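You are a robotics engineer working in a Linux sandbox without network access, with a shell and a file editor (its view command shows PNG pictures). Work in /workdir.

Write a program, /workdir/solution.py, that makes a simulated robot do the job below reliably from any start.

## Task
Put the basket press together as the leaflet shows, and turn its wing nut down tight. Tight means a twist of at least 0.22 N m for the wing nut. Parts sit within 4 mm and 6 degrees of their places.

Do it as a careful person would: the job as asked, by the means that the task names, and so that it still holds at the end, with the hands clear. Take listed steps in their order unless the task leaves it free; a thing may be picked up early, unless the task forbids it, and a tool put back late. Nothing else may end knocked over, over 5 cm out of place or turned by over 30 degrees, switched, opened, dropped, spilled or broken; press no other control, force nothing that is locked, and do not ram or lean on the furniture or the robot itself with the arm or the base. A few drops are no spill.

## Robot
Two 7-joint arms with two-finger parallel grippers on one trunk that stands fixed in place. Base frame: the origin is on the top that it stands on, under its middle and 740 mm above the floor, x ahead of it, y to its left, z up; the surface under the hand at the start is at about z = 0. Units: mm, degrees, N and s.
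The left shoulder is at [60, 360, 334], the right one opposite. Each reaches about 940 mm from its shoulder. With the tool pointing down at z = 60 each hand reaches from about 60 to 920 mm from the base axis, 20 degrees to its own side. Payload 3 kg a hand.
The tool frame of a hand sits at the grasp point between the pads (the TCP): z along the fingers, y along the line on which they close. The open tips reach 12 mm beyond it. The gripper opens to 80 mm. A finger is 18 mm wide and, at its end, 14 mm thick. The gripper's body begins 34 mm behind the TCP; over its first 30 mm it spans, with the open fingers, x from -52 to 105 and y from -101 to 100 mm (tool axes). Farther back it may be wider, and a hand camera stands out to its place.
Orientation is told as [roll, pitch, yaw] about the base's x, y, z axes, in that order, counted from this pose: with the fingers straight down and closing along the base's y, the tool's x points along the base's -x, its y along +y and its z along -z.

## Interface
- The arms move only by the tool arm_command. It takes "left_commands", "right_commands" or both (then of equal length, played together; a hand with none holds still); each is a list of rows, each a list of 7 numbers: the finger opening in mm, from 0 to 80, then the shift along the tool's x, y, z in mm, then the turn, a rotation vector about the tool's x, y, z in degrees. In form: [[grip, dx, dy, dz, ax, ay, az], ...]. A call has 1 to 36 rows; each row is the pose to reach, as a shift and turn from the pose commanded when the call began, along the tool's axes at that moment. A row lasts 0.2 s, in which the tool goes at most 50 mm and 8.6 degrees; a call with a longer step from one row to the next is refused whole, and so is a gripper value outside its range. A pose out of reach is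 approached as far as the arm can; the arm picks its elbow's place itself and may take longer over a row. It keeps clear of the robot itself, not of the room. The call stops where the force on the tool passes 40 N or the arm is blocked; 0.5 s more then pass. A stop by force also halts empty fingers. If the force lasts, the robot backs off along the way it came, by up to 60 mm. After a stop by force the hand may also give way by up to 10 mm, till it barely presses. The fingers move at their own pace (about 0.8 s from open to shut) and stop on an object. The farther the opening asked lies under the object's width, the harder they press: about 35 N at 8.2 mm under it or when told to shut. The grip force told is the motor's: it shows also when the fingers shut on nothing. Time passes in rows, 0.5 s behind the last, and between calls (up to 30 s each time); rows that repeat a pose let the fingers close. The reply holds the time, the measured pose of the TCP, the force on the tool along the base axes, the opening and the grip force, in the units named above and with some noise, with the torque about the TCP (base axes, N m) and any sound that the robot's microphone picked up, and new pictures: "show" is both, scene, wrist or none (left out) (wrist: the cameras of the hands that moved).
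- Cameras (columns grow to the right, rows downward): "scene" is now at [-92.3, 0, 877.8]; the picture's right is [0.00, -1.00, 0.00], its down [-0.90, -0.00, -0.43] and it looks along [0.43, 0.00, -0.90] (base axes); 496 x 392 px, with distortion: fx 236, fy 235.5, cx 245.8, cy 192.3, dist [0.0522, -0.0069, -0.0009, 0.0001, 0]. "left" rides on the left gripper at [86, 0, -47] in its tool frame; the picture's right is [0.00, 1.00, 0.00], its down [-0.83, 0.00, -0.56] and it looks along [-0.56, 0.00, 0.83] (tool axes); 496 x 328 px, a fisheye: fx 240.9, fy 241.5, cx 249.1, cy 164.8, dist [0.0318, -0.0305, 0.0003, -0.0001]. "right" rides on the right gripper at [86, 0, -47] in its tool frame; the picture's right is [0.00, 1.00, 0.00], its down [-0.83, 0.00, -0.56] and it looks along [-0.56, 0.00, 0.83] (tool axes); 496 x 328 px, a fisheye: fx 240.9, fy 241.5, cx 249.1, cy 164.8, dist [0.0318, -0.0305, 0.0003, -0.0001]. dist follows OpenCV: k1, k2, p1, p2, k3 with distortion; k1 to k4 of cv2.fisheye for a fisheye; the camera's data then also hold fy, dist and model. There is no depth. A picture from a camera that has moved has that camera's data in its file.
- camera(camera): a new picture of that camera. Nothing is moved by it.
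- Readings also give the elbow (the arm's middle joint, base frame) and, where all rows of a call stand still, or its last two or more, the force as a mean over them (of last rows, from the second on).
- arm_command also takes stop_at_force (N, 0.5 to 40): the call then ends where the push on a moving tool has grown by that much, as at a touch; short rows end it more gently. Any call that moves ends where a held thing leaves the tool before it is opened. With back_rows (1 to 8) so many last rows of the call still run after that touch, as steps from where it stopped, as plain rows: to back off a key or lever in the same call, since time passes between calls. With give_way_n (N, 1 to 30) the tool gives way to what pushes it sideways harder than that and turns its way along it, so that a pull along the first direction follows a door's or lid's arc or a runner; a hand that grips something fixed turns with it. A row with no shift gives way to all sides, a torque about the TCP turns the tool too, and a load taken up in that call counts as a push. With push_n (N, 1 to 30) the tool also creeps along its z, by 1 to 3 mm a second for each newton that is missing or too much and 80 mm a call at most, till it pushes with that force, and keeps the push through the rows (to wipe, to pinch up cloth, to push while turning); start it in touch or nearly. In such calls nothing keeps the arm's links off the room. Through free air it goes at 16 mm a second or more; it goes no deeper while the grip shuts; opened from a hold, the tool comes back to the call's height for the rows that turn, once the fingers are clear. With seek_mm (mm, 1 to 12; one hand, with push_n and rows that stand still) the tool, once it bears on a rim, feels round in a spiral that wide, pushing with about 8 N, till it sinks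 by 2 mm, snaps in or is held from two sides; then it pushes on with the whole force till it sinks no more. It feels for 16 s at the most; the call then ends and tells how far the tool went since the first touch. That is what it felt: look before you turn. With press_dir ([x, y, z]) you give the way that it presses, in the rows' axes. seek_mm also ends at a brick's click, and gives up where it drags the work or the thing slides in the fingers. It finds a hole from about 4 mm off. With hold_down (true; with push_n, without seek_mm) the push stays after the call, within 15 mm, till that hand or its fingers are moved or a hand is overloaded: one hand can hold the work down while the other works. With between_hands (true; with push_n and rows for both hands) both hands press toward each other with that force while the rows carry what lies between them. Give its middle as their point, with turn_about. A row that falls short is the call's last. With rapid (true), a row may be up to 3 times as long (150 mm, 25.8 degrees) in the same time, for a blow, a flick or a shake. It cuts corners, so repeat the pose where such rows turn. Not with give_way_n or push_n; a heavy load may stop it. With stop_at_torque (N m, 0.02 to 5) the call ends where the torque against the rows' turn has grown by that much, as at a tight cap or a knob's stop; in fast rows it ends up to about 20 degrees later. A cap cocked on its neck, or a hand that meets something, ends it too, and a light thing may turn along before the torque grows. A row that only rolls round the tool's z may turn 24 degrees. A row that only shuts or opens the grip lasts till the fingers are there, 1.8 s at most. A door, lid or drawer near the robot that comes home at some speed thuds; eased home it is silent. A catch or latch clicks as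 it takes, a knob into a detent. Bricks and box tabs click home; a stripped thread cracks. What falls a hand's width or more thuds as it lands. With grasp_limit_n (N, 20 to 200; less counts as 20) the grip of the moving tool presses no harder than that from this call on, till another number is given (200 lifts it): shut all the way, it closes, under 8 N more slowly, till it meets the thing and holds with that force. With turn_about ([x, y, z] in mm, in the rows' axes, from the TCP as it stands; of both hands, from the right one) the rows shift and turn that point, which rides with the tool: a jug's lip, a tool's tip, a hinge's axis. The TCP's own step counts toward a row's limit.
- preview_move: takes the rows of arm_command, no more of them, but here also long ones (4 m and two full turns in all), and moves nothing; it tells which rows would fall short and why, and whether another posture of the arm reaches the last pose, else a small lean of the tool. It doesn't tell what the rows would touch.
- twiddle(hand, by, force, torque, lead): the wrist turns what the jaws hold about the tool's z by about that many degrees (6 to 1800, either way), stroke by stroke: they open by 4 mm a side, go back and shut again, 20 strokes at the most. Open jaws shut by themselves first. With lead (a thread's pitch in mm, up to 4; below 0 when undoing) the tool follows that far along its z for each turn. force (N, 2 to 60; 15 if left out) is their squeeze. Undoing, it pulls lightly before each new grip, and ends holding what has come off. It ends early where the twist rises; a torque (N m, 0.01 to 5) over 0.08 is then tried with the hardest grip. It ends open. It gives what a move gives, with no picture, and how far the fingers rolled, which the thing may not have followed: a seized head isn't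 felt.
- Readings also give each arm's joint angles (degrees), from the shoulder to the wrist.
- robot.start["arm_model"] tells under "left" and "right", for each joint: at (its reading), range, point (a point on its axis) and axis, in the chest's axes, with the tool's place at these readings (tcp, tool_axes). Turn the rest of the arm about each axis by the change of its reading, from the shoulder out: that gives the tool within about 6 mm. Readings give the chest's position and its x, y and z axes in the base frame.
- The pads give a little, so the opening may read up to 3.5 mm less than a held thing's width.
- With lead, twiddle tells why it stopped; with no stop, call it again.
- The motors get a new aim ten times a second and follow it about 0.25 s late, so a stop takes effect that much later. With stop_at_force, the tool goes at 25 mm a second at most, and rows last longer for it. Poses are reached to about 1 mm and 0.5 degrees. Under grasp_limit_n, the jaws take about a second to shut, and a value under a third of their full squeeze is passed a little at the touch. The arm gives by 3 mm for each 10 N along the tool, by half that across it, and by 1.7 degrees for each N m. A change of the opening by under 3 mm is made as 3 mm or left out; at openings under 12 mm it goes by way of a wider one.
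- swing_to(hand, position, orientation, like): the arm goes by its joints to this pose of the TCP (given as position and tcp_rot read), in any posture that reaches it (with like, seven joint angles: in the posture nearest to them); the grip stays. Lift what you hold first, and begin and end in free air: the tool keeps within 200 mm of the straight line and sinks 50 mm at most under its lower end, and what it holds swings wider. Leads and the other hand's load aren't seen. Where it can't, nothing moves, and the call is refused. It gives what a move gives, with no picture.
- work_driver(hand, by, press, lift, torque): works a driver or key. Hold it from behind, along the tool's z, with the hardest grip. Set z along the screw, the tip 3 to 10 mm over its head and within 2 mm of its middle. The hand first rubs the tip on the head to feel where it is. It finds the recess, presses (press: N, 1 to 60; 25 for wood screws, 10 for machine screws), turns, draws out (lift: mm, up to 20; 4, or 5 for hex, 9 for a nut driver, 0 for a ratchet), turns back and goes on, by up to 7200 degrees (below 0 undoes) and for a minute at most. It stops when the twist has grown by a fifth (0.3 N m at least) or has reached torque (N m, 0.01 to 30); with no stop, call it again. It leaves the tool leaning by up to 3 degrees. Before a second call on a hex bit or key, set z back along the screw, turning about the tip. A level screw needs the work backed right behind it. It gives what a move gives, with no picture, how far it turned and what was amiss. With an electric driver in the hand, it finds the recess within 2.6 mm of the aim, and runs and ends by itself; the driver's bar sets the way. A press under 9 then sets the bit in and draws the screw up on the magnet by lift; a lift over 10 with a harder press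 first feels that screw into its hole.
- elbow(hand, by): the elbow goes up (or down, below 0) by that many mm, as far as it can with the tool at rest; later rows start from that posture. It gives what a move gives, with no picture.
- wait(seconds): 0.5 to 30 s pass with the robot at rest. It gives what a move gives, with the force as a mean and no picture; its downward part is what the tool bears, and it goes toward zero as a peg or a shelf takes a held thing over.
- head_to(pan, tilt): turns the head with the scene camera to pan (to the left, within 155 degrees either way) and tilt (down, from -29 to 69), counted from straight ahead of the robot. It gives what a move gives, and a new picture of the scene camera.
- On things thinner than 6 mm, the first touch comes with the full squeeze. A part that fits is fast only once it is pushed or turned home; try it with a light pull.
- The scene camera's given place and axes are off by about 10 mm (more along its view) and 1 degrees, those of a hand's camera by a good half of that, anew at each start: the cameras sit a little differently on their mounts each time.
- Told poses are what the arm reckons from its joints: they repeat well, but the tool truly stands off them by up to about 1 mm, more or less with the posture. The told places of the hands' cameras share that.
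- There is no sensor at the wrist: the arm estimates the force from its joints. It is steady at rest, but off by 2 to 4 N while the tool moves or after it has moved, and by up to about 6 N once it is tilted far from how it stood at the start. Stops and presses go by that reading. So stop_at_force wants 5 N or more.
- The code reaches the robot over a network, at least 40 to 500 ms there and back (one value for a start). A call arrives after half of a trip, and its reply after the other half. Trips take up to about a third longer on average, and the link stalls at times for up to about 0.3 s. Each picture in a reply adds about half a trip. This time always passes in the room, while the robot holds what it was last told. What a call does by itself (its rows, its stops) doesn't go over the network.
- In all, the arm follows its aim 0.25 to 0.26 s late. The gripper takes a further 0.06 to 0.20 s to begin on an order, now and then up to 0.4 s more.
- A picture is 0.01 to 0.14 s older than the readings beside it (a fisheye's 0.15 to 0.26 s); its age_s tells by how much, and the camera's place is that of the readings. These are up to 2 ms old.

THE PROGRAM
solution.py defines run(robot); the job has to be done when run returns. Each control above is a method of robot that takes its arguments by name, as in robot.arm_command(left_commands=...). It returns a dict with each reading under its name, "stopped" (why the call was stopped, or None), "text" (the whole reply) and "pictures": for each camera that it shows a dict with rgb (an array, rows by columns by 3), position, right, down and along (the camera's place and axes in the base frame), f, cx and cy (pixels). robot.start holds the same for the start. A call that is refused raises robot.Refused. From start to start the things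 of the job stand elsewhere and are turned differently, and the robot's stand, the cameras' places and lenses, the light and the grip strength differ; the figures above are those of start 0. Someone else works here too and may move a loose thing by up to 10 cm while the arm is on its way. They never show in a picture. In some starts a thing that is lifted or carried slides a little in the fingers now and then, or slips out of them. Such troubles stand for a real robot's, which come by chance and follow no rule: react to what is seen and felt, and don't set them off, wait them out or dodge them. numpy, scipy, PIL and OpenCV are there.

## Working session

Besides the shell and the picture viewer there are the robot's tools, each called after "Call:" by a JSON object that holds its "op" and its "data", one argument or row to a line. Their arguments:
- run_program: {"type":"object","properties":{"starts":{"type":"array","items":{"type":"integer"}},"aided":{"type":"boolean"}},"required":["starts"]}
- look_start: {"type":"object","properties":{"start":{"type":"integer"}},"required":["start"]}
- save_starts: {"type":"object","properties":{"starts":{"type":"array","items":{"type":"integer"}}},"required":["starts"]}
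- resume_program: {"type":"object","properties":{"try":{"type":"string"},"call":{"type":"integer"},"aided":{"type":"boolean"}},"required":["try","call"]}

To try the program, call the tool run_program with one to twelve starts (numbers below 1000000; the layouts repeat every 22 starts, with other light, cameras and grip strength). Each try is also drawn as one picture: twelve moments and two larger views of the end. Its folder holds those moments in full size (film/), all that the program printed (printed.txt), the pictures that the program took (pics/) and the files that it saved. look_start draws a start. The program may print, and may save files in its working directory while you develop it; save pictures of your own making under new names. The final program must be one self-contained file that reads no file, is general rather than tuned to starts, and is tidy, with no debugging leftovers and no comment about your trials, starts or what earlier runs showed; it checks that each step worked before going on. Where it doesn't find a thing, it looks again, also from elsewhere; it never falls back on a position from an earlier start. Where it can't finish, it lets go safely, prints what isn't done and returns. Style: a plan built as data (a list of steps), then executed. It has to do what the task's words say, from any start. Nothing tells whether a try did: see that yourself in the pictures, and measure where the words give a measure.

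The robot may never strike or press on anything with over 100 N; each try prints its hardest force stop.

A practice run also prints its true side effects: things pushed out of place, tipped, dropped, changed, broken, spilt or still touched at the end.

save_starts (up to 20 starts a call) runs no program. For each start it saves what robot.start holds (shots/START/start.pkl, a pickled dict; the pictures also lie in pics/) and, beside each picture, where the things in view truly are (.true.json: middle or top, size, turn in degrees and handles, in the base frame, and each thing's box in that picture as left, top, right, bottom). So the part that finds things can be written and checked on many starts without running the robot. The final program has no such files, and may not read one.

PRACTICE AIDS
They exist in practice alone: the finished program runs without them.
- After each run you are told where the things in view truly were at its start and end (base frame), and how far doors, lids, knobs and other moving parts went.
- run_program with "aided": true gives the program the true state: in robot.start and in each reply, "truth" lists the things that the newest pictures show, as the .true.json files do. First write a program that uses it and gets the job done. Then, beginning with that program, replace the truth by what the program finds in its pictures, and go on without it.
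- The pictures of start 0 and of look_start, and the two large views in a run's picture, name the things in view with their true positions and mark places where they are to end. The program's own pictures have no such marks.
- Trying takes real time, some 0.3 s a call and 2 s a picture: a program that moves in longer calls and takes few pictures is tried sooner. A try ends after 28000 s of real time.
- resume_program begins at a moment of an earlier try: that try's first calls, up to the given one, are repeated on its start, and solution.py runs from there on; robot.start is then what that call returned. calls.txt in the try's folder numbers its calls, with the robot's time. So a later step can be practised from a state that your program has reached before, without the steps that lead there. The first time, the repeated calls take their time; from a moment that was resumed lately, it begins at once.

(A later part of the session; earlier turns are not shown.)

Call:
{"op": "run_program", "data": {
  "starts": [111,112,113,114,115,116,117,118,119,120,124,127],
  "aided": true
}}

```text
start 111: the program ran to its end; ended at 1210 s after 599 calls; force stops 0; side effects: none; picture: runs/040_start111/film.png
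truly, at the start (base frame, mm): basket press middle [255.0, -76.0, 77.0], turned -174.0 degrees; oak stave middle [435.0, 266.0, 53.0], turned -91.0 degrees; oak stave middle [434.0, 208.0, 53.0], turned -91.0 degrees; oak stave middle [433.0, 150.0, 53.0], turned -91.0 degrees; oak stave middle [432.0, 92.0, 53.0], turned -91.0 degrees; oak stave middle [315.0, 268.0, 53.0], turned -91.0 degrees; oak stave middle [314.0, 210.0, 53.0], turned -91.0 degrees; oak stave middle [313.0, 152.0, 53.0], turned -91.0 degrees; oak stave middle [312.0, 94.0, 53.0], turned -91.0 degrees; pressing plate middle [237.0, -346.0, 25.0], turned 92.0 degrees; steel hoop middle [402.0, -289.0, 16.0], turned 78.0 degrees; pressing block middle [534.0, -457.0, 18.0], turned 96.0 degrees; brass collar middle [311.0, -426.0, 15.0], turned 57.0 degrees; fittings board middle [335.0, -419.0, 5.0], turned -87.0 degrees; press leaflet middle [606.0, -118.0, 133.0], turned -89.0 degrees; gilt-rimmed glass middle [312.0, -685.0, 51.0], turned -90.0 degrees
truly, at the end (base frame, mm): basket press middle [256.0, -76.0, 77.0], turned -174.0 degrees; oak stave middle [220.0, -57.0, 73.0], turned -129.0 degrees; oak stave middle [286.0, -50.0, 73.0], turned -39.0 degrees; oak stave middle [293.0, -116.0, 73.0], turned -129.0 degrees; oak stave middle [261.0, -133.0, 73.0], turned -174.0 degrees; oak stave middle [303.0, -82.0, 73.0], turned -84.0 degrees; oak stave middle [227.0, -123.0, 73.0], turned -39.0 degrees; oak stave middle [210.0, -92.0, 73.0], turned -84.0 degrees; pressing plate middle [256.0, -86.0, 45.0], turned 142.0 degrees; steel hoop middle [256.0, -87.0, 111.0], turned 151.0 degrees; pressing block middle [256.0, -87.0, 95.0], turned 21.0 degrees; brass collar middle [256.0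, -86.0, 135.0], turned 124.0 degrees; wing nut middle [257.0, -87.0, 153.0], turned -65.0 degrees; gilt-rimmed glass middle [312.0, -685.0, 51.0], turned -90.0 degrees; gilt-rimmed glass middle [312.0, -805.0, 51.0], turned -90.0 degrees
Trouble when trying to put the wing nut on the spindle: stopped (right hand): the held thing left the tool; the commanded pose is 
ALL DONE
real 2240s cpu 169s calls 599

start 112: the program ran to its end; ended at 1117 s after 541 calls; force stops 0; side effects: none; picture: runs/040_start112/film.png
truly, at the start (base frame, mm): basket press middle [231.0, 47.0, 77.0], turned -151.0 degrees; oak stave middle [429.0, 435.0, 53.0], turned -89.0 degrees; oak stave middle [431.0, 377.0, 53.0], turned -89.0 degrees; oak stave middle [432.0, 319.0, 53.0], turned -89.0 degrees; oak stave middle [434.0, 261.0, 53.0], turned -89.0 degrees; oak stave middle [309.0, 432.0, 53.0], turned -89.0 degrees; oak stave middle [311.0, 374.0, 53.0], turned -89.0 degrees; oak stave middle [312.0, 316.0, 53.0], turned -89.0 degrees; oak stave middle [314.0, 258.0, 53.0], turned -89.0 degrees; pressing plate middle [177.0, -156.0, 21.0], turned 67.0 degrees; steel hoop middle [366.0, -188.0, 17.0], turned -180.0 degrees; pressing block middle [531.0, -244.0, 18.0], turned -90.0 degrees; brass collar middle [357.0, -378.0, 12.0], turned 179.0 degrees; wing nut middle [244.0, -365.0, 24.0], turned 96.0 degrees; press leaflet middle [606.0, 55.0, 133.0], turned -90.0 degrees; fittings board middle [344.0, -252.0, 5.0], turned -89.0 degrees
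truly, at the end (base frame, mm): basket press middle [231.0, 47.0, 77.0], turned -151.0 degrees; oak stave middle [249.0, 83.0, 73.0], turned -16.0 degrees; oak stave middle [282.0, 25.0, 73.0], turned -106.0 degrees; oak stave middle [224.0, -7.0, 73.0], turned 165.0 degrees; oak stave middle [195.0, 15.0, 73.0], turned -60.0 degrees; oak stave middle [277.0, 61.0, 73.0], turned 119.0 degrees; oak stave middle [259.0, -3.0, 73.0], turned 29.0 degrees; oak stave middle [191.0, 50.0, 73.0], turned 74.0 degrees; oak stave middle [213.0, 79.0, 73.0], turned 30.0 degrees; pressing plate middle [236.0, 37.0, 45.0], turned 51.0 degrees; steel hoop middle [238.0, 37.0, 111.0], turned -173.0 degrees; pressing block middle [235.0, 38.0, 95.0], turned -136.0 degrees; brass collar middle [236.0, 38.0, 135.0], turned 138.0 degrees; wing nut middle [236.0, 38.0, 153.0], turned 95.0 degrees; gilt-rimmed glass middle [312.0, -655.0, 51.0], turned -90.0 degrees; gilt-rimmed glass middle [312.0, -535.0, 51.0], turned -90.0 degrees
ALL DONE
real 2104s cpu 161s calls 541

start 113: the program ran to its end; ended at 1100 s after 532 calls; force stops 0; side effects: none; picture: runs/040_start113/film.png
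truly, at the start (base frame, mm): basket press middle [262.0, -131.0, 77.0], turned -94.0 degrees; oak stave middle [432.0, 283.0, 53.0], turned -92.0 degrees; oak stave middle [431.0, 225.0, 53.0], turned -92.0 degrees; oak stave middle [429.0, 167.0, 53.0], turned -92.0 degrees; oak stave middle [428.0, 109.0, 53.0], turned -92.0 degrees; oak stave middle [312.0, 286.0, 53.0], turned -92.0 degrees; oak stave middle [311.0, 228.0, 53.0], turned -92.0 degrees; oak stave middle [309.0, 170.0, 53.0], turned -92.0 degrees; oak stave middle [308.0, 113.0, 53.0], turned -92.0 degrees; pressing plate middle [240.0, -397.0, 25.0], turned -17.0 degrees; steel hoop middle [400.0, -329.0, 17.0], turned 68.0 degrees; pressing block middle [455.0, -499.0, 45.0], turned 148.0 degrees; brass collar middle [389.0, -449.0, 15.0], turned 74.0 degrees; wing nut middle [167.0, -496.0, 14.0], turned 129.0 degrees; press leaflet middle [606.0, -112.0, 133.0], turned -90.0 degrees; fittings board middle [340.0, -400.0, 5.0], turned -90.0 degrees
truly, at the end (base frame, mm): basket press middle [262.0, -131.0, 77.0], turned -94.0 degrees; oak stave middle [242.0, -96.0, 73.0], turned -139.0 degrees; oak stave middle [308.0, -101.0, 73.0], turned -49.0 degrees; oak stave middle [303.0, -167.0, 73.0], turned -139.0 degrees; oak stave middle [237.0, -162.0, 73.0], turned 131.0 degrees; oak stave middle [276.0, -85.0, 73.0], turned -4.0 degrees; oak stave middle [319.0, -135.0, 73.0], turned -94.0 degrees; oak stave middle [269.0, -179.0, 73.0], turned 176.0 degrees; oak stave middle [226.0, -128.0, 73.0], turned -94.0 degrees; pressing plate middle [272.0, -132.0, 45.0], turned -21.0 degrees; steel hoop middle [273.0, -132.0, 111.0], turned 132.0 degrees; pressing block middle [272.0,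 -131.0, 95.0], turned -156.0 degrees; brass collar middle [273.0, -132.0, 135.0], turned 131.0 degrees; wing nut middle [272.0, -132.0, 153.0], turned 57.0 degrees; gilt-rimmed glass middle [312.0, -685.0, 51.0], turned -90.0 degrees; gilt-rimmed glass middle [312.0, -805.0, 51.0], turned -90.0 degrees
ALL DONE
real 2061s cpu 152s calls 532

start 114: the program ran to its end; ended at 1209 s after 579 calls; force stops 1, the hardest at 40 N; side effects: none; picture: runs/040_start114/film.png
truly, at the start (base frame, mm): basket press middle [261.0, -22.0, 77.0], turned -109.0 degrees; oak stave middle [429.0, 350.0, 53.0], turned -91.0 degrees; oak stave middle [429.0, 292.0, 53.0], turned -91.0 degrees; oak stave middle [428.0, 234.0, 53.0], turned -91.0 degrees; oak stave middle [427.0, 176.0, 53.0], turned -91.0 degrees; oak stave middle [309.0, 351.0, 53.0], turned -91.0 degrees; oak stave middle [309.0, 293.0, 53.0], turned -91.0 degrees; oak stave middle [308.0, 235.0, 53.0], turned -91.0 degrees; oak stave middle [307.0, 177.0, 53.0], turned -91.0 degrees; pressing plate middle [192.0, -264.0, 25.0], turned -22.0 degrees; steel hoop middle [345.0, -252.0, 17.0], turned 32.0 degrees; pressing block middle [526.0, -410.0, 18.0], turned -100.0 degrees; brass collar middle [393.0, -419.0, 11.0], turned 128.0 degrees; wing nut middle [236.0, -397.0, 24.0], turned -148.0 degrees; press leaflet middle [612.0, -26.0, 133.0], turned -92.0 degrees; stave board middle [338.0, 264.0, 12.0], turned -91.0 degrees
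truly, at the end (base frame, mm): basket press middle [261.0, -23.0, 77.0], turned -109.0 degrees; oak stave middle [251.0, 16.0, 73.0], turned -154.0 degrees; oak stave middle [314.0, -6.0, 73.0], turned -64.0 degrees; oak stave middle [292.0, -69.0, 73.0], turned -154.0 degrees; oak stave middle [228.0, -47.0, 73.0], turned -64.0 degrees; oak stave middle [286.0, 18.0, 73.0], turned -19.0 degrees; oak stave middle [315.0, -41.0, 73.0], turned -109.0 degrees; oak stave middle [255.0, -71.0, 73.0], turned -19.0 degrees; oak stave middle [227.0, -11.0, 73.0], turned -109.0 degrees; pressing plate middle [271.0, -26.0, 45.0], turned -26.0 degrees; steel hoop middle [272.0, -26.0, 111.0], turned 35.0 degrees; pressing block middle [272.0, -26.0, 95.0], turned -79.0 degrees; brass collar middle [271.0, -26.0, 135.0], turned -55.0 degrees; wing nut middle [271.0, -26.0, 153.0], turned -180.0 degrees; gilt-rimmed glass middle [312.0, -585.0, 51.0], turned -90.0 degrees; gilt-rimmed glass middle [312.0, -705.0, 51.0], turned -90.0 degrees
ALL DONE
real 2284s cpu 158s calls 579

start 115: the program ran to its end; ended at 1324 s after 622 calls; force stops 0; side effects: none; picture: runs/040_start115/film.png
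truly, at the start (base frame, mm): basket press middle [323.0, 9.0, 77.0], turned 118.0 degrees; oak stave middle [433.0, 377.0, 53.0], turned -88.0 degrees; oak stave middle [435.0, 319.0, 53.0], turned -88.0 degrees; oak stave middle [438.0, 261.0, 53.0], turned -88.0 degrees; oak stave middle [440.0, 203.0, 53.0], turned -88.0 degrees; oak stave middle [313.0, 373.0, 53.0], turned -88.0 degrees; oak stave middle [315.0, 315.0, 53.0], turned -88.0 degrees; oak stave middle [318.0, 257.0, 53.0], turned -88.0 degrees; oak stave middle [320.0, 199.0, 53.0], turned -88.0 degrees; pressing plate middle [250.0, -409.0, 25.0], turned 5.0 degrees; steel hoop middle [411.0, -227.0, 17.0], turned 123.0 degrees; pressing block middle [465.0, -404.0, 45.0], turned 147.0 degrees; brass collar middle [393.0, -366.0, 15.0], turned 104.0 degrees; wing nut middle [163.0, -225.0, 14.0], turned -151.0 degrees; press leaflet middle [616.0, 8.0, 133.0], turned -90.0 degrees; fittings board middle [332.0, -304.0, 5.0], turned -93.0 degrees
truly, at the end (base frame, mm): basket press middle [323.0, 9.0, 77.0], turned 118.0 degrees; oak stave middle [268.0, 18.0, 73.0], turned -107.0 degrees; oak stave middle [355.0, 26.0, 73.0], turned -62.0 degrees; oak stave middle [359.0, -10.0, 73.0], turned -106.0 degrees; oak stave middle [300.0, -40.0, 73.0], turned -17.0 degrees; oak stave middle [292.0, 46.0, 73.0], turned 28.0 degrees; oak stave middle [328.0, 49.0, 73.0], turned 163.0 degrees; oak stave middle [336.0, -37.0, 73.0], turned -152.0 degrees; oak stave middle [272.0, -18.0, 73.0], turned -62.0 degrees; pressing plate middle [314.0, 4.0, 45.0], turned 18.0 degrees; steel hoop middle [313.0, 4.0, 111.0], turned 171.0 degrees; pressing block middle [315.0, 5.0, 95.0], turned -154.0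 degrees; brass collar middle [314.0, 5.0, 135.0], turned 161.0 degrees; wing nut middle [314.0, 4.0, 153.0], turned 153.0 degrees; gilt-rimmed glass middle [312.0, -585.0, 51.0], turned -90.0 degrees; gilt-rimmed glass middle [312.0, -705.0, 51.0], turned -90.0 degrees
Trouble when trying to fill stave slot 5: the stave 5 has slipped
solution.py:918: UserWarning: Gimbal lock detected. Setting third angle to zero since it is not possible to uniquely determine all angles.
  self.swing(hand, posture)
ALL DONE
real 2281s cpu 185s calls 622

start 116: the program ran to its end; ended at 1080 s after 528 calls; force stops 0; side effects: none; picture: runs/040_start116/film.png
truly, at the start (base frame, mm): basket press middle [376.0, 31.0, 77.0], turned -101.0 degrees; oak stave middle [430.0, 367.0, 53.0], turned -90.0 degrees; oak stave middle [430.0, 309.0, 53.0], turned -90.0 degrees; oak stave middle [430.0, 251.0, 53.0], turned -90.0 degrees; oak stave middle [430.0, 193.0, 53.0], turned -90.0 degrees; oak stave middle [310.0, 367.0, 53.0], turned -90.0 degrees; oak stave middle [310.0, 309.0, 53.0], turned -90.0 degrees; oak stave middle [310.0, 251.0, 53.0], turned -90.0 degrees; oak stave middle [310.0, 193.0, 53.0], turned -90.0 degrees; pressing plate middle [230.0, -162.0, 22.0], turned -114.0 degrees; steel hoop middle [412.0, -250.0, 17.0], turned -90.0 degrees; pressing block middle [367.0, -401.0, 45.0], turned -153.0 degrees; brass collar middle [312.0, -322.0, 15.0], turned -54.0 degrees; wing nut middle [217.0, -311.0, 24.0], turned -146.0 degrees; press leaflet middle [610.0, 6.0, 133.0], turned -92.0 degrees; stave board middle [340.0, 280.0, 12.0], turned -90.0 degrees
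truly, at the end (base frame, mm): basket press middle [376.0, 31.0, 77.0], turned -101.0 degrees; oak stave middle [395.0, 74.0, 73.0], turned -11.0 degrees; oak stave middle [433.0, 20.0, 73.0], turned -101.0 degrees; oak stave middle [378.0, -17.0, 73.0], turned -10.0 degrees; oak stave middle [340.0, 38.0, 73.0], turned -101.0 degrees; oak stave middle [360.0, 68.0, 73.0], turned 35.0 degrees; oak stave middle [425.0, 55.0, 73.0], turned -56.0 degrees; oak stave middle [413.0, -10.0, 73.0], turned -146.0 degrees; oak stave middle [348.0, 2.0, 73.0], turned -55.0 degrees; pressing plate middle [386.0, 29.0, 45.0], turned -111.0 degrees; steel hoop middle [386.0, 29.0, 111.0], turned -32.0 degrees; pressing block middle [386.0, 29.0, 95.0], turned -103.0 degrees; brass collar middle [386.0, 29.0, 135.0], turned 85.0 degrees; wing nut middle [387.0, 29.0, 153.0], turned 148.0 degrees; gilt-rimmed glass middle [312.0, -585.0, 51.0], turned -90.0 degrees; gilt-rimmed glass middle [312.0, -705.0, 51.0], turned -90.0 degrees
ALL DONE
real 2037s cpu 164s calls 528

start 117: the program ran to its end; ended at 1531 s after 624 calls; force stops 0; side effects: none; picture: runs/040_start117/film.png
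truly, at the start (base frame, mm): basket press middle [317.0, -92.0, 77.0], turned -160.0 degrees; oak stave middle [429.0, 259.0, 53.0], turned -90.0 degrees; oak stave middle [429.0, 201.0, 53.0], turned -90.0 degrees; oak stave middle [429.0, 143.0, 53.0], turned -90.0 degrees; oak stave middle [429.0, 85.0, 53.0], turned -90.0 degrees; oak stave middle [309.0, 259.0, 53.0], turned -90.0 degrees; oak stave middle [309.0, 201.0, 53.0], turned -90.0 degrees; oak stave middle [309.0, 143.0, 53.0], turned -90.0 degrees; oak stave middle [309.0, 85.0, 53.0], turned -90.0 degrees; pressing plate middle [239.0, -305.0, 25.0], turned 87.0 degrees; steel hoop middle [411.0, -385.0, 17.0], turned 122.0 degrees; pressing block middle [516.0, -554.0, 19.0], turned 38.0 degrees; brass collar middle [361.0, -512.0, 15.0], turned 21.0 degrees; press leaflet middle [608.0, -113.0, 133.0], turned -91.0 degrees; fittings board middle [340.0, -400.0, 5.0], turned -90.0 degrees; stave board middle [339.0, 172.0, 12.0], turned -90.0 degrees
truly, at the end (base frame, mm): basket press middle [317.0, -92.0, 77.0], turned -160.0 degrees; oak stave middle [340.0, -59.0, 73.0], turned -25.0 degrees; oak stave middle [363.0, -122.0, 73.0], turned -115.0 degrees; oak stave middle [301.0, -144.0, 73.0], turned -25.0 degrees; oak stave middle [278.0, -82.0, 73.0], turned -114.0 degrees; oak stave middle [365.0, -85.0, 73.0], turned -70.0 degrees; oak stave middle [337.0, -146.0, 73.0], turned -159.0 degrees; oak stave middle [277.0, -117.0, 73.0], turned -70.0 degrees; oak stave middle [305.0, -57.0, 73.0], turned -160.0 degrees; pressing plate middle [321.0, -101.0, 45.0], turned 92.0 degrees; steel hoop middle [323.0, -102.0, 111.0], turned 119.0 degrees; pressing block middle [320.0, -101.0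, 95.0], turned 108.0 degrees; brass collar middle [321.0, -102.0, 135.0], turned 96.0 degrees; wing nut middle [321.0, -102.0, 153.0], turned -109.0 degrees; gilt-rimmed glass middle [312.0, -685.0, 51.0], turned -90.0 degrees; gilt-rimmed glass middle [312.0, -805.0, 51.0], turned -90.0 degrees
Trouble when trying to put the wing nut on the spindle: the nut is not seen where it was
Trouble when trying to put the wing nut on the spindle: the nut has slipped
ALL DONE
real 2550s cpu 253s calls 624

start 118: the program ran to its end; ended at 1190 s after 538 calls; force stops 0; side effects: none; picture: runs/040_start118/film.png
truly, at the start (base frame, mm): basket press middle [308.0, -10.0, 77.0], turned -22.0 degrees; oak stave middle [441.0, 361.0, 53.0], turned -91.0 degrees; oak stave middle [440.0, 303.0, 53.0], turned -91.0 degrees; oak stave middle [439.0, 245.0, 53.0], turned -91.0 degrees; oak stave middle [439.0, 187.0, 53.0], turned -91.0 degrees; oak stave middle [321.0, 362.0, 53.0], turned -91.0 degrees; oak stave middle [320.0, 304.0, 53.0], turned -91.0 degrees; oak stave middle [319.0, 246.0, 53.0], turned -91.0 degrees; oak stave middle [319.0, 188.0, 53.0], turned -91.0 degrees; pressing plate middle [240.0, -274.0, 25.0], turned 3.0 degrees; steel hoop middle [396.0, -237.0, 17.0], turned -19.0 degrees; pressing block middle [434.0, -357.0, 45.0], turned -166.0 degrees; brass collar middle [370.0, -365.0, 15.0], turned 72.0 degrees; wing nut middle [162.0, -203.0, 14.0], turned 97.0 degrees; press leaflet middle [614.0, -17.0, 133.0], turned -90.0 degrees; stave board middle [350.0, 275.0, 12.0], turned -91.0 degrees
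truly, at the end (base frame, mm): basket press middle [308.0, -10.0, 77.0], turned -22.0 degrees; oak stave middle [269.0, -18.0, 73.0], turned -67.0 degrees; oak stave middle [294.0, 43.0, 73.0], turned -157.0 degrees; oak stave middle [355.0, 18.0, 73.0], turned -67.0 degrees; oak stave middle [330.0, -43.0, 73.0], turned -157.0 degrees; oak stave middle [268.0, 18.0, 73.0], turned 68.0 degrees; oak stave middle [330.0, 44.0, 73.0], turned -22.0 degrees; oak stave middle [356.0, -18.0, 73.0], turned -112.0 degrees; oak stave middle [294.0, -44.0, 73.0], turned -22.0 degrees; pressing plate middle [313.0, 1.0, 45.0], turned 11.0 degrees; steel hoop middle [313.0, -1.0, 111.0], turned 27.0 degrees; pressing block middle [313.0, 0.0, 95.0], turned -113.0 degrees; brass collar middle [312.0, 0.0, 135.0], turned 124.0 degrees; wing nut middle [312.0, 0.0, 153.0], turned -35.0 degrees; gilt-rimmed glass middle [312.0, -585.0, 51.0], turned -90.0 degrees; gilt-rimmed glass middle [312.0, -705.0, 51.0], turned -90.0 degrees
ALL DONE
real 2110s cpu 156s calls 538

start 119: the program ran to its end; ended at 1377 s after 563 calls; force stops 0; side effects: none; picture: runs/040_start119/film.png
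truly, at the start (base frame, mm): basket press middle [310.0, 3.0, 77.0], turned 172.0 degrees; oak stave middle [430.0, 367.0, 53.0], turned -90.0 degrees; oak stave middle [430.0, 309.0, 53.0], turned -90.0 degrees; oak stave middle [430.0, 251.0, 53.0], turned -90.0 degrees; oak stave middle [430.0, 193.0, 53.0], turned -90.0 degrees; oak stave middle [310.0, 367.0, 53.0], turned -90.0 degrees; oak stave middle [310.0, 309.0, 53.0], turned -90.0 degrees; oak stave middle [310.0, 251.0, 53.0], turned -90.0 degrees; oak stave middle [310.0, 193.0, 53.0], turned -90.0 degrees; pressing plate middle [160.0, -191.0, 20.0], turned -138.0 degrees; steel hoop middle [394.0, -203.0, 17.0], turned -144.0 degrees; pressing block middle [417.0, -464.0, 18.0], turned 0.0 degrees; brass collar middle [359.0, -369.0, 15.0], turned -87.0 degrees; wing nut middle [177.0, -328.0, 14.0], turned -120.0 degrees; press leaflet middle [614.0, -22.0, 133.0], turned -90.0 degrees; fittings board middle [340.0, -291.0, 5.0], turned -87.0 degrees
truly, at the end (base frame, mm): basket press middle [310.0, 3.0, 77.0], turned 172.0 degrees; oak stave middle [280.0, 30.0, 73.0], turned -143.0 degrees; oak stave middle [347.0, 21.0, 73.0], turned -54.0 degrees; oak stave middle [336.0, -45.0, 73.0], turned -143.0 degrees; oak stave middle [271.0, -36.0, 73.0], turned -54.0 degrees; oak stave middle [316.0, 40.0, 73.0], turned -8.0 degrees; oak stave middle [355.0, -14.0, 73.0], turned -98.0 degrees; oak stave middle [302.0, -54.0, 73.0], turned -8.0 degrees; oak stave middle [262.0, 0.0, 73.0], turned -98.0 degrees; pressing plate middle [309.0, -8.0, 45.0], turned -161.0 degrees; steel hoop middle [310.0, -7.0, 111.0], turned -86.0 degrees; pressing block middle [309.0, -7.0, 95.0], turned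 -38.0 degrees; brass collar middle [309.0, -8.0, 135.0], turned -37.0 degrees; wing nut middle [308.0, -7.0, 153.0], turned -124.0 degrees; gilt-rimmed glass middle [312.0, -585.0, 51.0], turned -90.0 degrees; gilt-rimmed glass middle [312.0, -705.0, 51.0], turned -90.0 degrees
ALL DONE
real 2372s cpu 162s calls 563

start 120: the program ran to its end; ended at 1306 s after 574 calls; force stops 0; side effects: none; picture: runs/040_start120/film.png
truly, at the start (base frame, mm): basket press middle [280.0, 7.0, 77.0], turned -85.0 degrees; oak stave middle [439.0, 383.0, 53.0], turned -94.0 degrees; oak stave middle [435.0, 325.0, 53.0], turned -94.0 degrees; oak stave middle [431.0, 267.0, 53.0], turned -94.0 degrees; oak stave middle [428.0, 209.0, 53.0], turned -94.0 degrees; oak stave middle [319.0, 391.0, 53.0], turned -94.0 degrees; oak stave middle [315.0, 333.0, 53.0], turned -94.0 degrees; oak stave middle [312.0, 275.0, 53.0], turned -94.0 degrees; oak stave middle [308.0, 217.0, 53.0], turned -94.0 degrees; pressing plate middle [155.0, -227.0, 20.0], turned 26.0 degrees; steel hoop middle [312.0, -186.0, 17.0], turned 99.0 degrees; pressing block middle [458.0, -404.0, 45.0], turned 15.0 degrees; brass collar middle [445.0, -206.0, 15.0], turned 157.0 degrees; wing nut middle [195.0, -311.0, 24.0], turned 6.0 degrees; press leaflet middle [613.0, 5.0, 133.0], turned -91.0 degrees; stave board middle [343.0, 302.0, 12.0], turned -94.0 degrees
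truly, at the end (base frame, mm): basket press middle [280.0, 7.0, 77.0], turned -85.0 degrees; oak stave middle [321.0, 44.0, 73.0], turned -40.0 degrees; oak stave middle [337.0, 12.0, 73.0], turned -85.0 degrees; oak stave middle [261.0, -28.0, 73.0], turned -39.0 degrees; oak stave middle [254.0, 38.0, 73.0], turned -130.0 degrees; oak stave middle [327.0, -22.0, 73.0], turned 51.0 degrees; oak stave middle [295.0, -39.0, 73.0], turned 5.0 degrees; oak stave middle [244.0, 4.0, 73.0], turned -85.0 degrees; oak stave middle [286.0, 55.0, 73.0], turned 5.0 degrees; pressing plate middle [291.0, 7.0, 45.0], turned -15.0 degrees; steel hoop middle [289.0, 7.0, 111.0], turned 130.0 degrees; pressing block middle [290.0, 8.0, 95.0], turned 65.0 degrees; brass collar middle [291.0, 8.0, 135.0], turned -168.0 degrees; wing nut middle [291.0, 8.0, 153.0], turned 2.0 degrees; gilt-rimmed glass middle [312.0, -585.0, 51.0], turned -90.0 degrees; gilt-rimmed glass middle [312.0, -705.0, 51.0], turned -90.0 degrees
Trouble when trying to fill stave slot 6: stopped in row 5 (left hand): the held thing left the tool; the commanded pose is now th
ALL DONE
real 2295s cpu 170s calls 574

start 124: the program ran to its end; ended at 1901 s after 849 calls; force stops 2, the hardest at 48 N; side effects: none; picture: runs/040_start124/film.png
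truly, at the start (base frame, mm): basket press middle [261.0, -2.0, 77.0], turned -15.0 degrees; oak stave middle [440.0, 378.0, 53.0], turned -94.0 degrees; oak stave middle [436.0, 320.0, 53.0], turned -94.0 degrees; oak stave middle [432.0, 262.0, 53.0], turned -94.0 degrees; oak stave middle [427.0, 204.0, 53.0], turned -94.0 degrees; oak stave middle [321.0, 387.0, 53.0], turned -94.0 degrees; oak stave middle [316.0, 329.0, 53.0], turned -94.0 degrees; oak stave middle [312.0, 271.0, 53.0], turned -94.0 degrees; oak stave middle [308.0, 213.0, 53.0], turned -94.0 degrees; pressing plate middle [201.0, -253.0, 25.0], turned 134.0 degrees; steel hoop middle [369.0, -233.0, 17.0], turned 4.0 degrees; pressing block middle [453.0, -452.0, 19.0], turned -171.0 degrees; brass collar middle [486.0, -348.0, 15.0], turned 115.0 degrees; wing nut middle [172.0, -363.0, 12.0], turned 111.0 degrees; press leaflet middle [610.0, -10.0, 133.0], turned -90.0 degrees; stave board middle [344.0, 298.0, 12.0], turned -94.0 degrees
truly, at the end (base frame, mm): basket press middle [260.0, -2.0, 77.0], turned -15.0 degrees; oak stave middle [223.0, -15.0, 73.0], turned -60.0 degrees; oak stave middle [240.0, 50.0, 73.0], turned -150.0 degrees; oak stave middle [304.0, 32.0, 73.0], turned -60.0 degrees; oak stave middle [287.0, -32.0, 73.0], turned -150.0 degrees; oak stave middle [218.0, 21.0, 73.0], turned 75.0 degrees; oak stave middle [275.0, 54.0, 73.0], turned -15.0 degrees; oak stave middle [308.0, -3.0, 73.0], turned -105.0 degrees; oak stave middle [251.0, -37.0, 73.0], turned -15.0 degrees; pressing plate middle [264.0, 10.0, 45.0], turned 134.0 degrees; steel hoop middle [264.0, 9.0, 111.0], turned 58.0 degrees; pressing block middle [264.0, 9.0, 95.0], turned 91.0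 degrees; brass collar middle [264.0, 9.0, 135.0], turned -179.0 degrees; wing nut middle [263.0, 9.0, 153.0], turned -99.0 degrees; gilt-rimmed glass middle [312.0, -585.0, 51.0], turned -90.0 degrees; gilt-rimmed glass middle [312.0, -705.0, 51.0], turned -90.0 degrees
Trouble when trying to put the wing nut on the spindle: the fingers do not get hold of the nut
Trouble when trying to put the wing nut on the spindle: stopped (right hand): the held thing left the tool; the commanded pose is 
Trouble when trying to put the wing nut on the spindle: stopped in row 4 (right hand): the held thing left the tool; the commanded
Trouble when trying to put the wing nut on the spindle: stopped (right hand): the held thing left the tool; the commanded pose is 
Trouble when trying to put the wing nut on the spindle: the fingers do not get hold of the nut
Trouble when trying to put the wing nut on the spindle: the fingers do not get hold of the nut
Trouble when trying to put the wing nut on the spindle: the fingers do not get hold of the nut
ALL DONE
real 3252s cpu 525s calls 849

start 127: the program ran to its end; ended at 1178 s after 588 calls; force stops 0; side effects: none; picture: runs/040_start127/film.png
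truly, at the start (base frame, mm): basket press middle [302.0, -13.0, 77.0], turned 140.0 degrees; oak stave middle [438.0, 348.0, 53.0], turned -92.0 degrees; oak stave middle [436.0, 290.0, 53.0], turned -92.0 degrees; oak stave middle [434.0, 232.0, 53.0], turned -92.0 degrees; oak stave middle [432.0, 174.0, 53.0], turned -92.0 degrees; oak stave middle [319.0, 352.0, 53.0], turned -92.0 degrees; oak stave middle [316.0, 294.0, 53.0], turned -92.0 degrees; oak stave middle [314.0, 236.0, 53.0], turned -92.0 degrees; oak stave middle [312.0, 178.0, 53.0], turned -92.0 degrees; pressing plate middle [175.0, -247.0, 21.0], turned 63.0 degrees; steel hoop middle [375.0, -255.0, 17.0], turned 164.0 degrees; pressing block middle [491.0, -375.0, 45.0], turned 172.0 degrees; brass collar middle [364.0, -427.0, 11.0], turned -105.0 degrees; press leaflet middle [613.0, -32.0, 133.0], turned -91.0 degrees; fittings board middle [347.0, -296.0, 5.0], turned -87.0 degrees; stave board middle [345.0, 264.0, 12.0], turned -92.0 degrees
truly, at the end (base frame, mm): basket press middle [302.0, -13.0, 77.0], turned 140.0 degrees; oak stave middle [248.0, -25.0, 73.0], turned -85.0 degrees; oak stave middle [291.0, 26.0, 73.0], turned -175.0 degrees; oak stave middle [343.0, -17.0, 73.0], turned -85.0 degrees; oak stave middle [299.0, -68.0, 73.0], turned -175.0 degrees; oak stave middle [259.0, 9.0, 73.0], turned 50.0 degrees; oak stave middle [326.0, 15.0, 73.0], turned -40.0 degrees; oak stave middle [332.0, -51.0, 73.0], turned -130.0 degrees; oak stave middle [265.0, -57.0, 73.0], turned -40.0 degrees; pressing plate middle [295.0, -20.0, 45.0], turned 6.0 degrees; steel hoop middle [297.0, -22.0, 111.0], turned 149.0 degrees; pressing block middle [295.0, -21.0, 95.0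], turned -138.0 degrees; brass collar middle [295.0, -21.0, 135.0], turned 69.0 degrees; wing nut middle [295.0, -21.0, 153.0], turned -127.0 degrees; gilt-rimmed glass middle [312.0, -585.0, 51.0], turned -90.0 degrees; gilt-rimmed glass middle [312.0, -705.0, 51.0], turned -90.0 degrees
Trouble when trying to put the wing nut on the spindle: the nut is not seen where it was
ALL DONE
real 2183s cpu 172s calls 588
```

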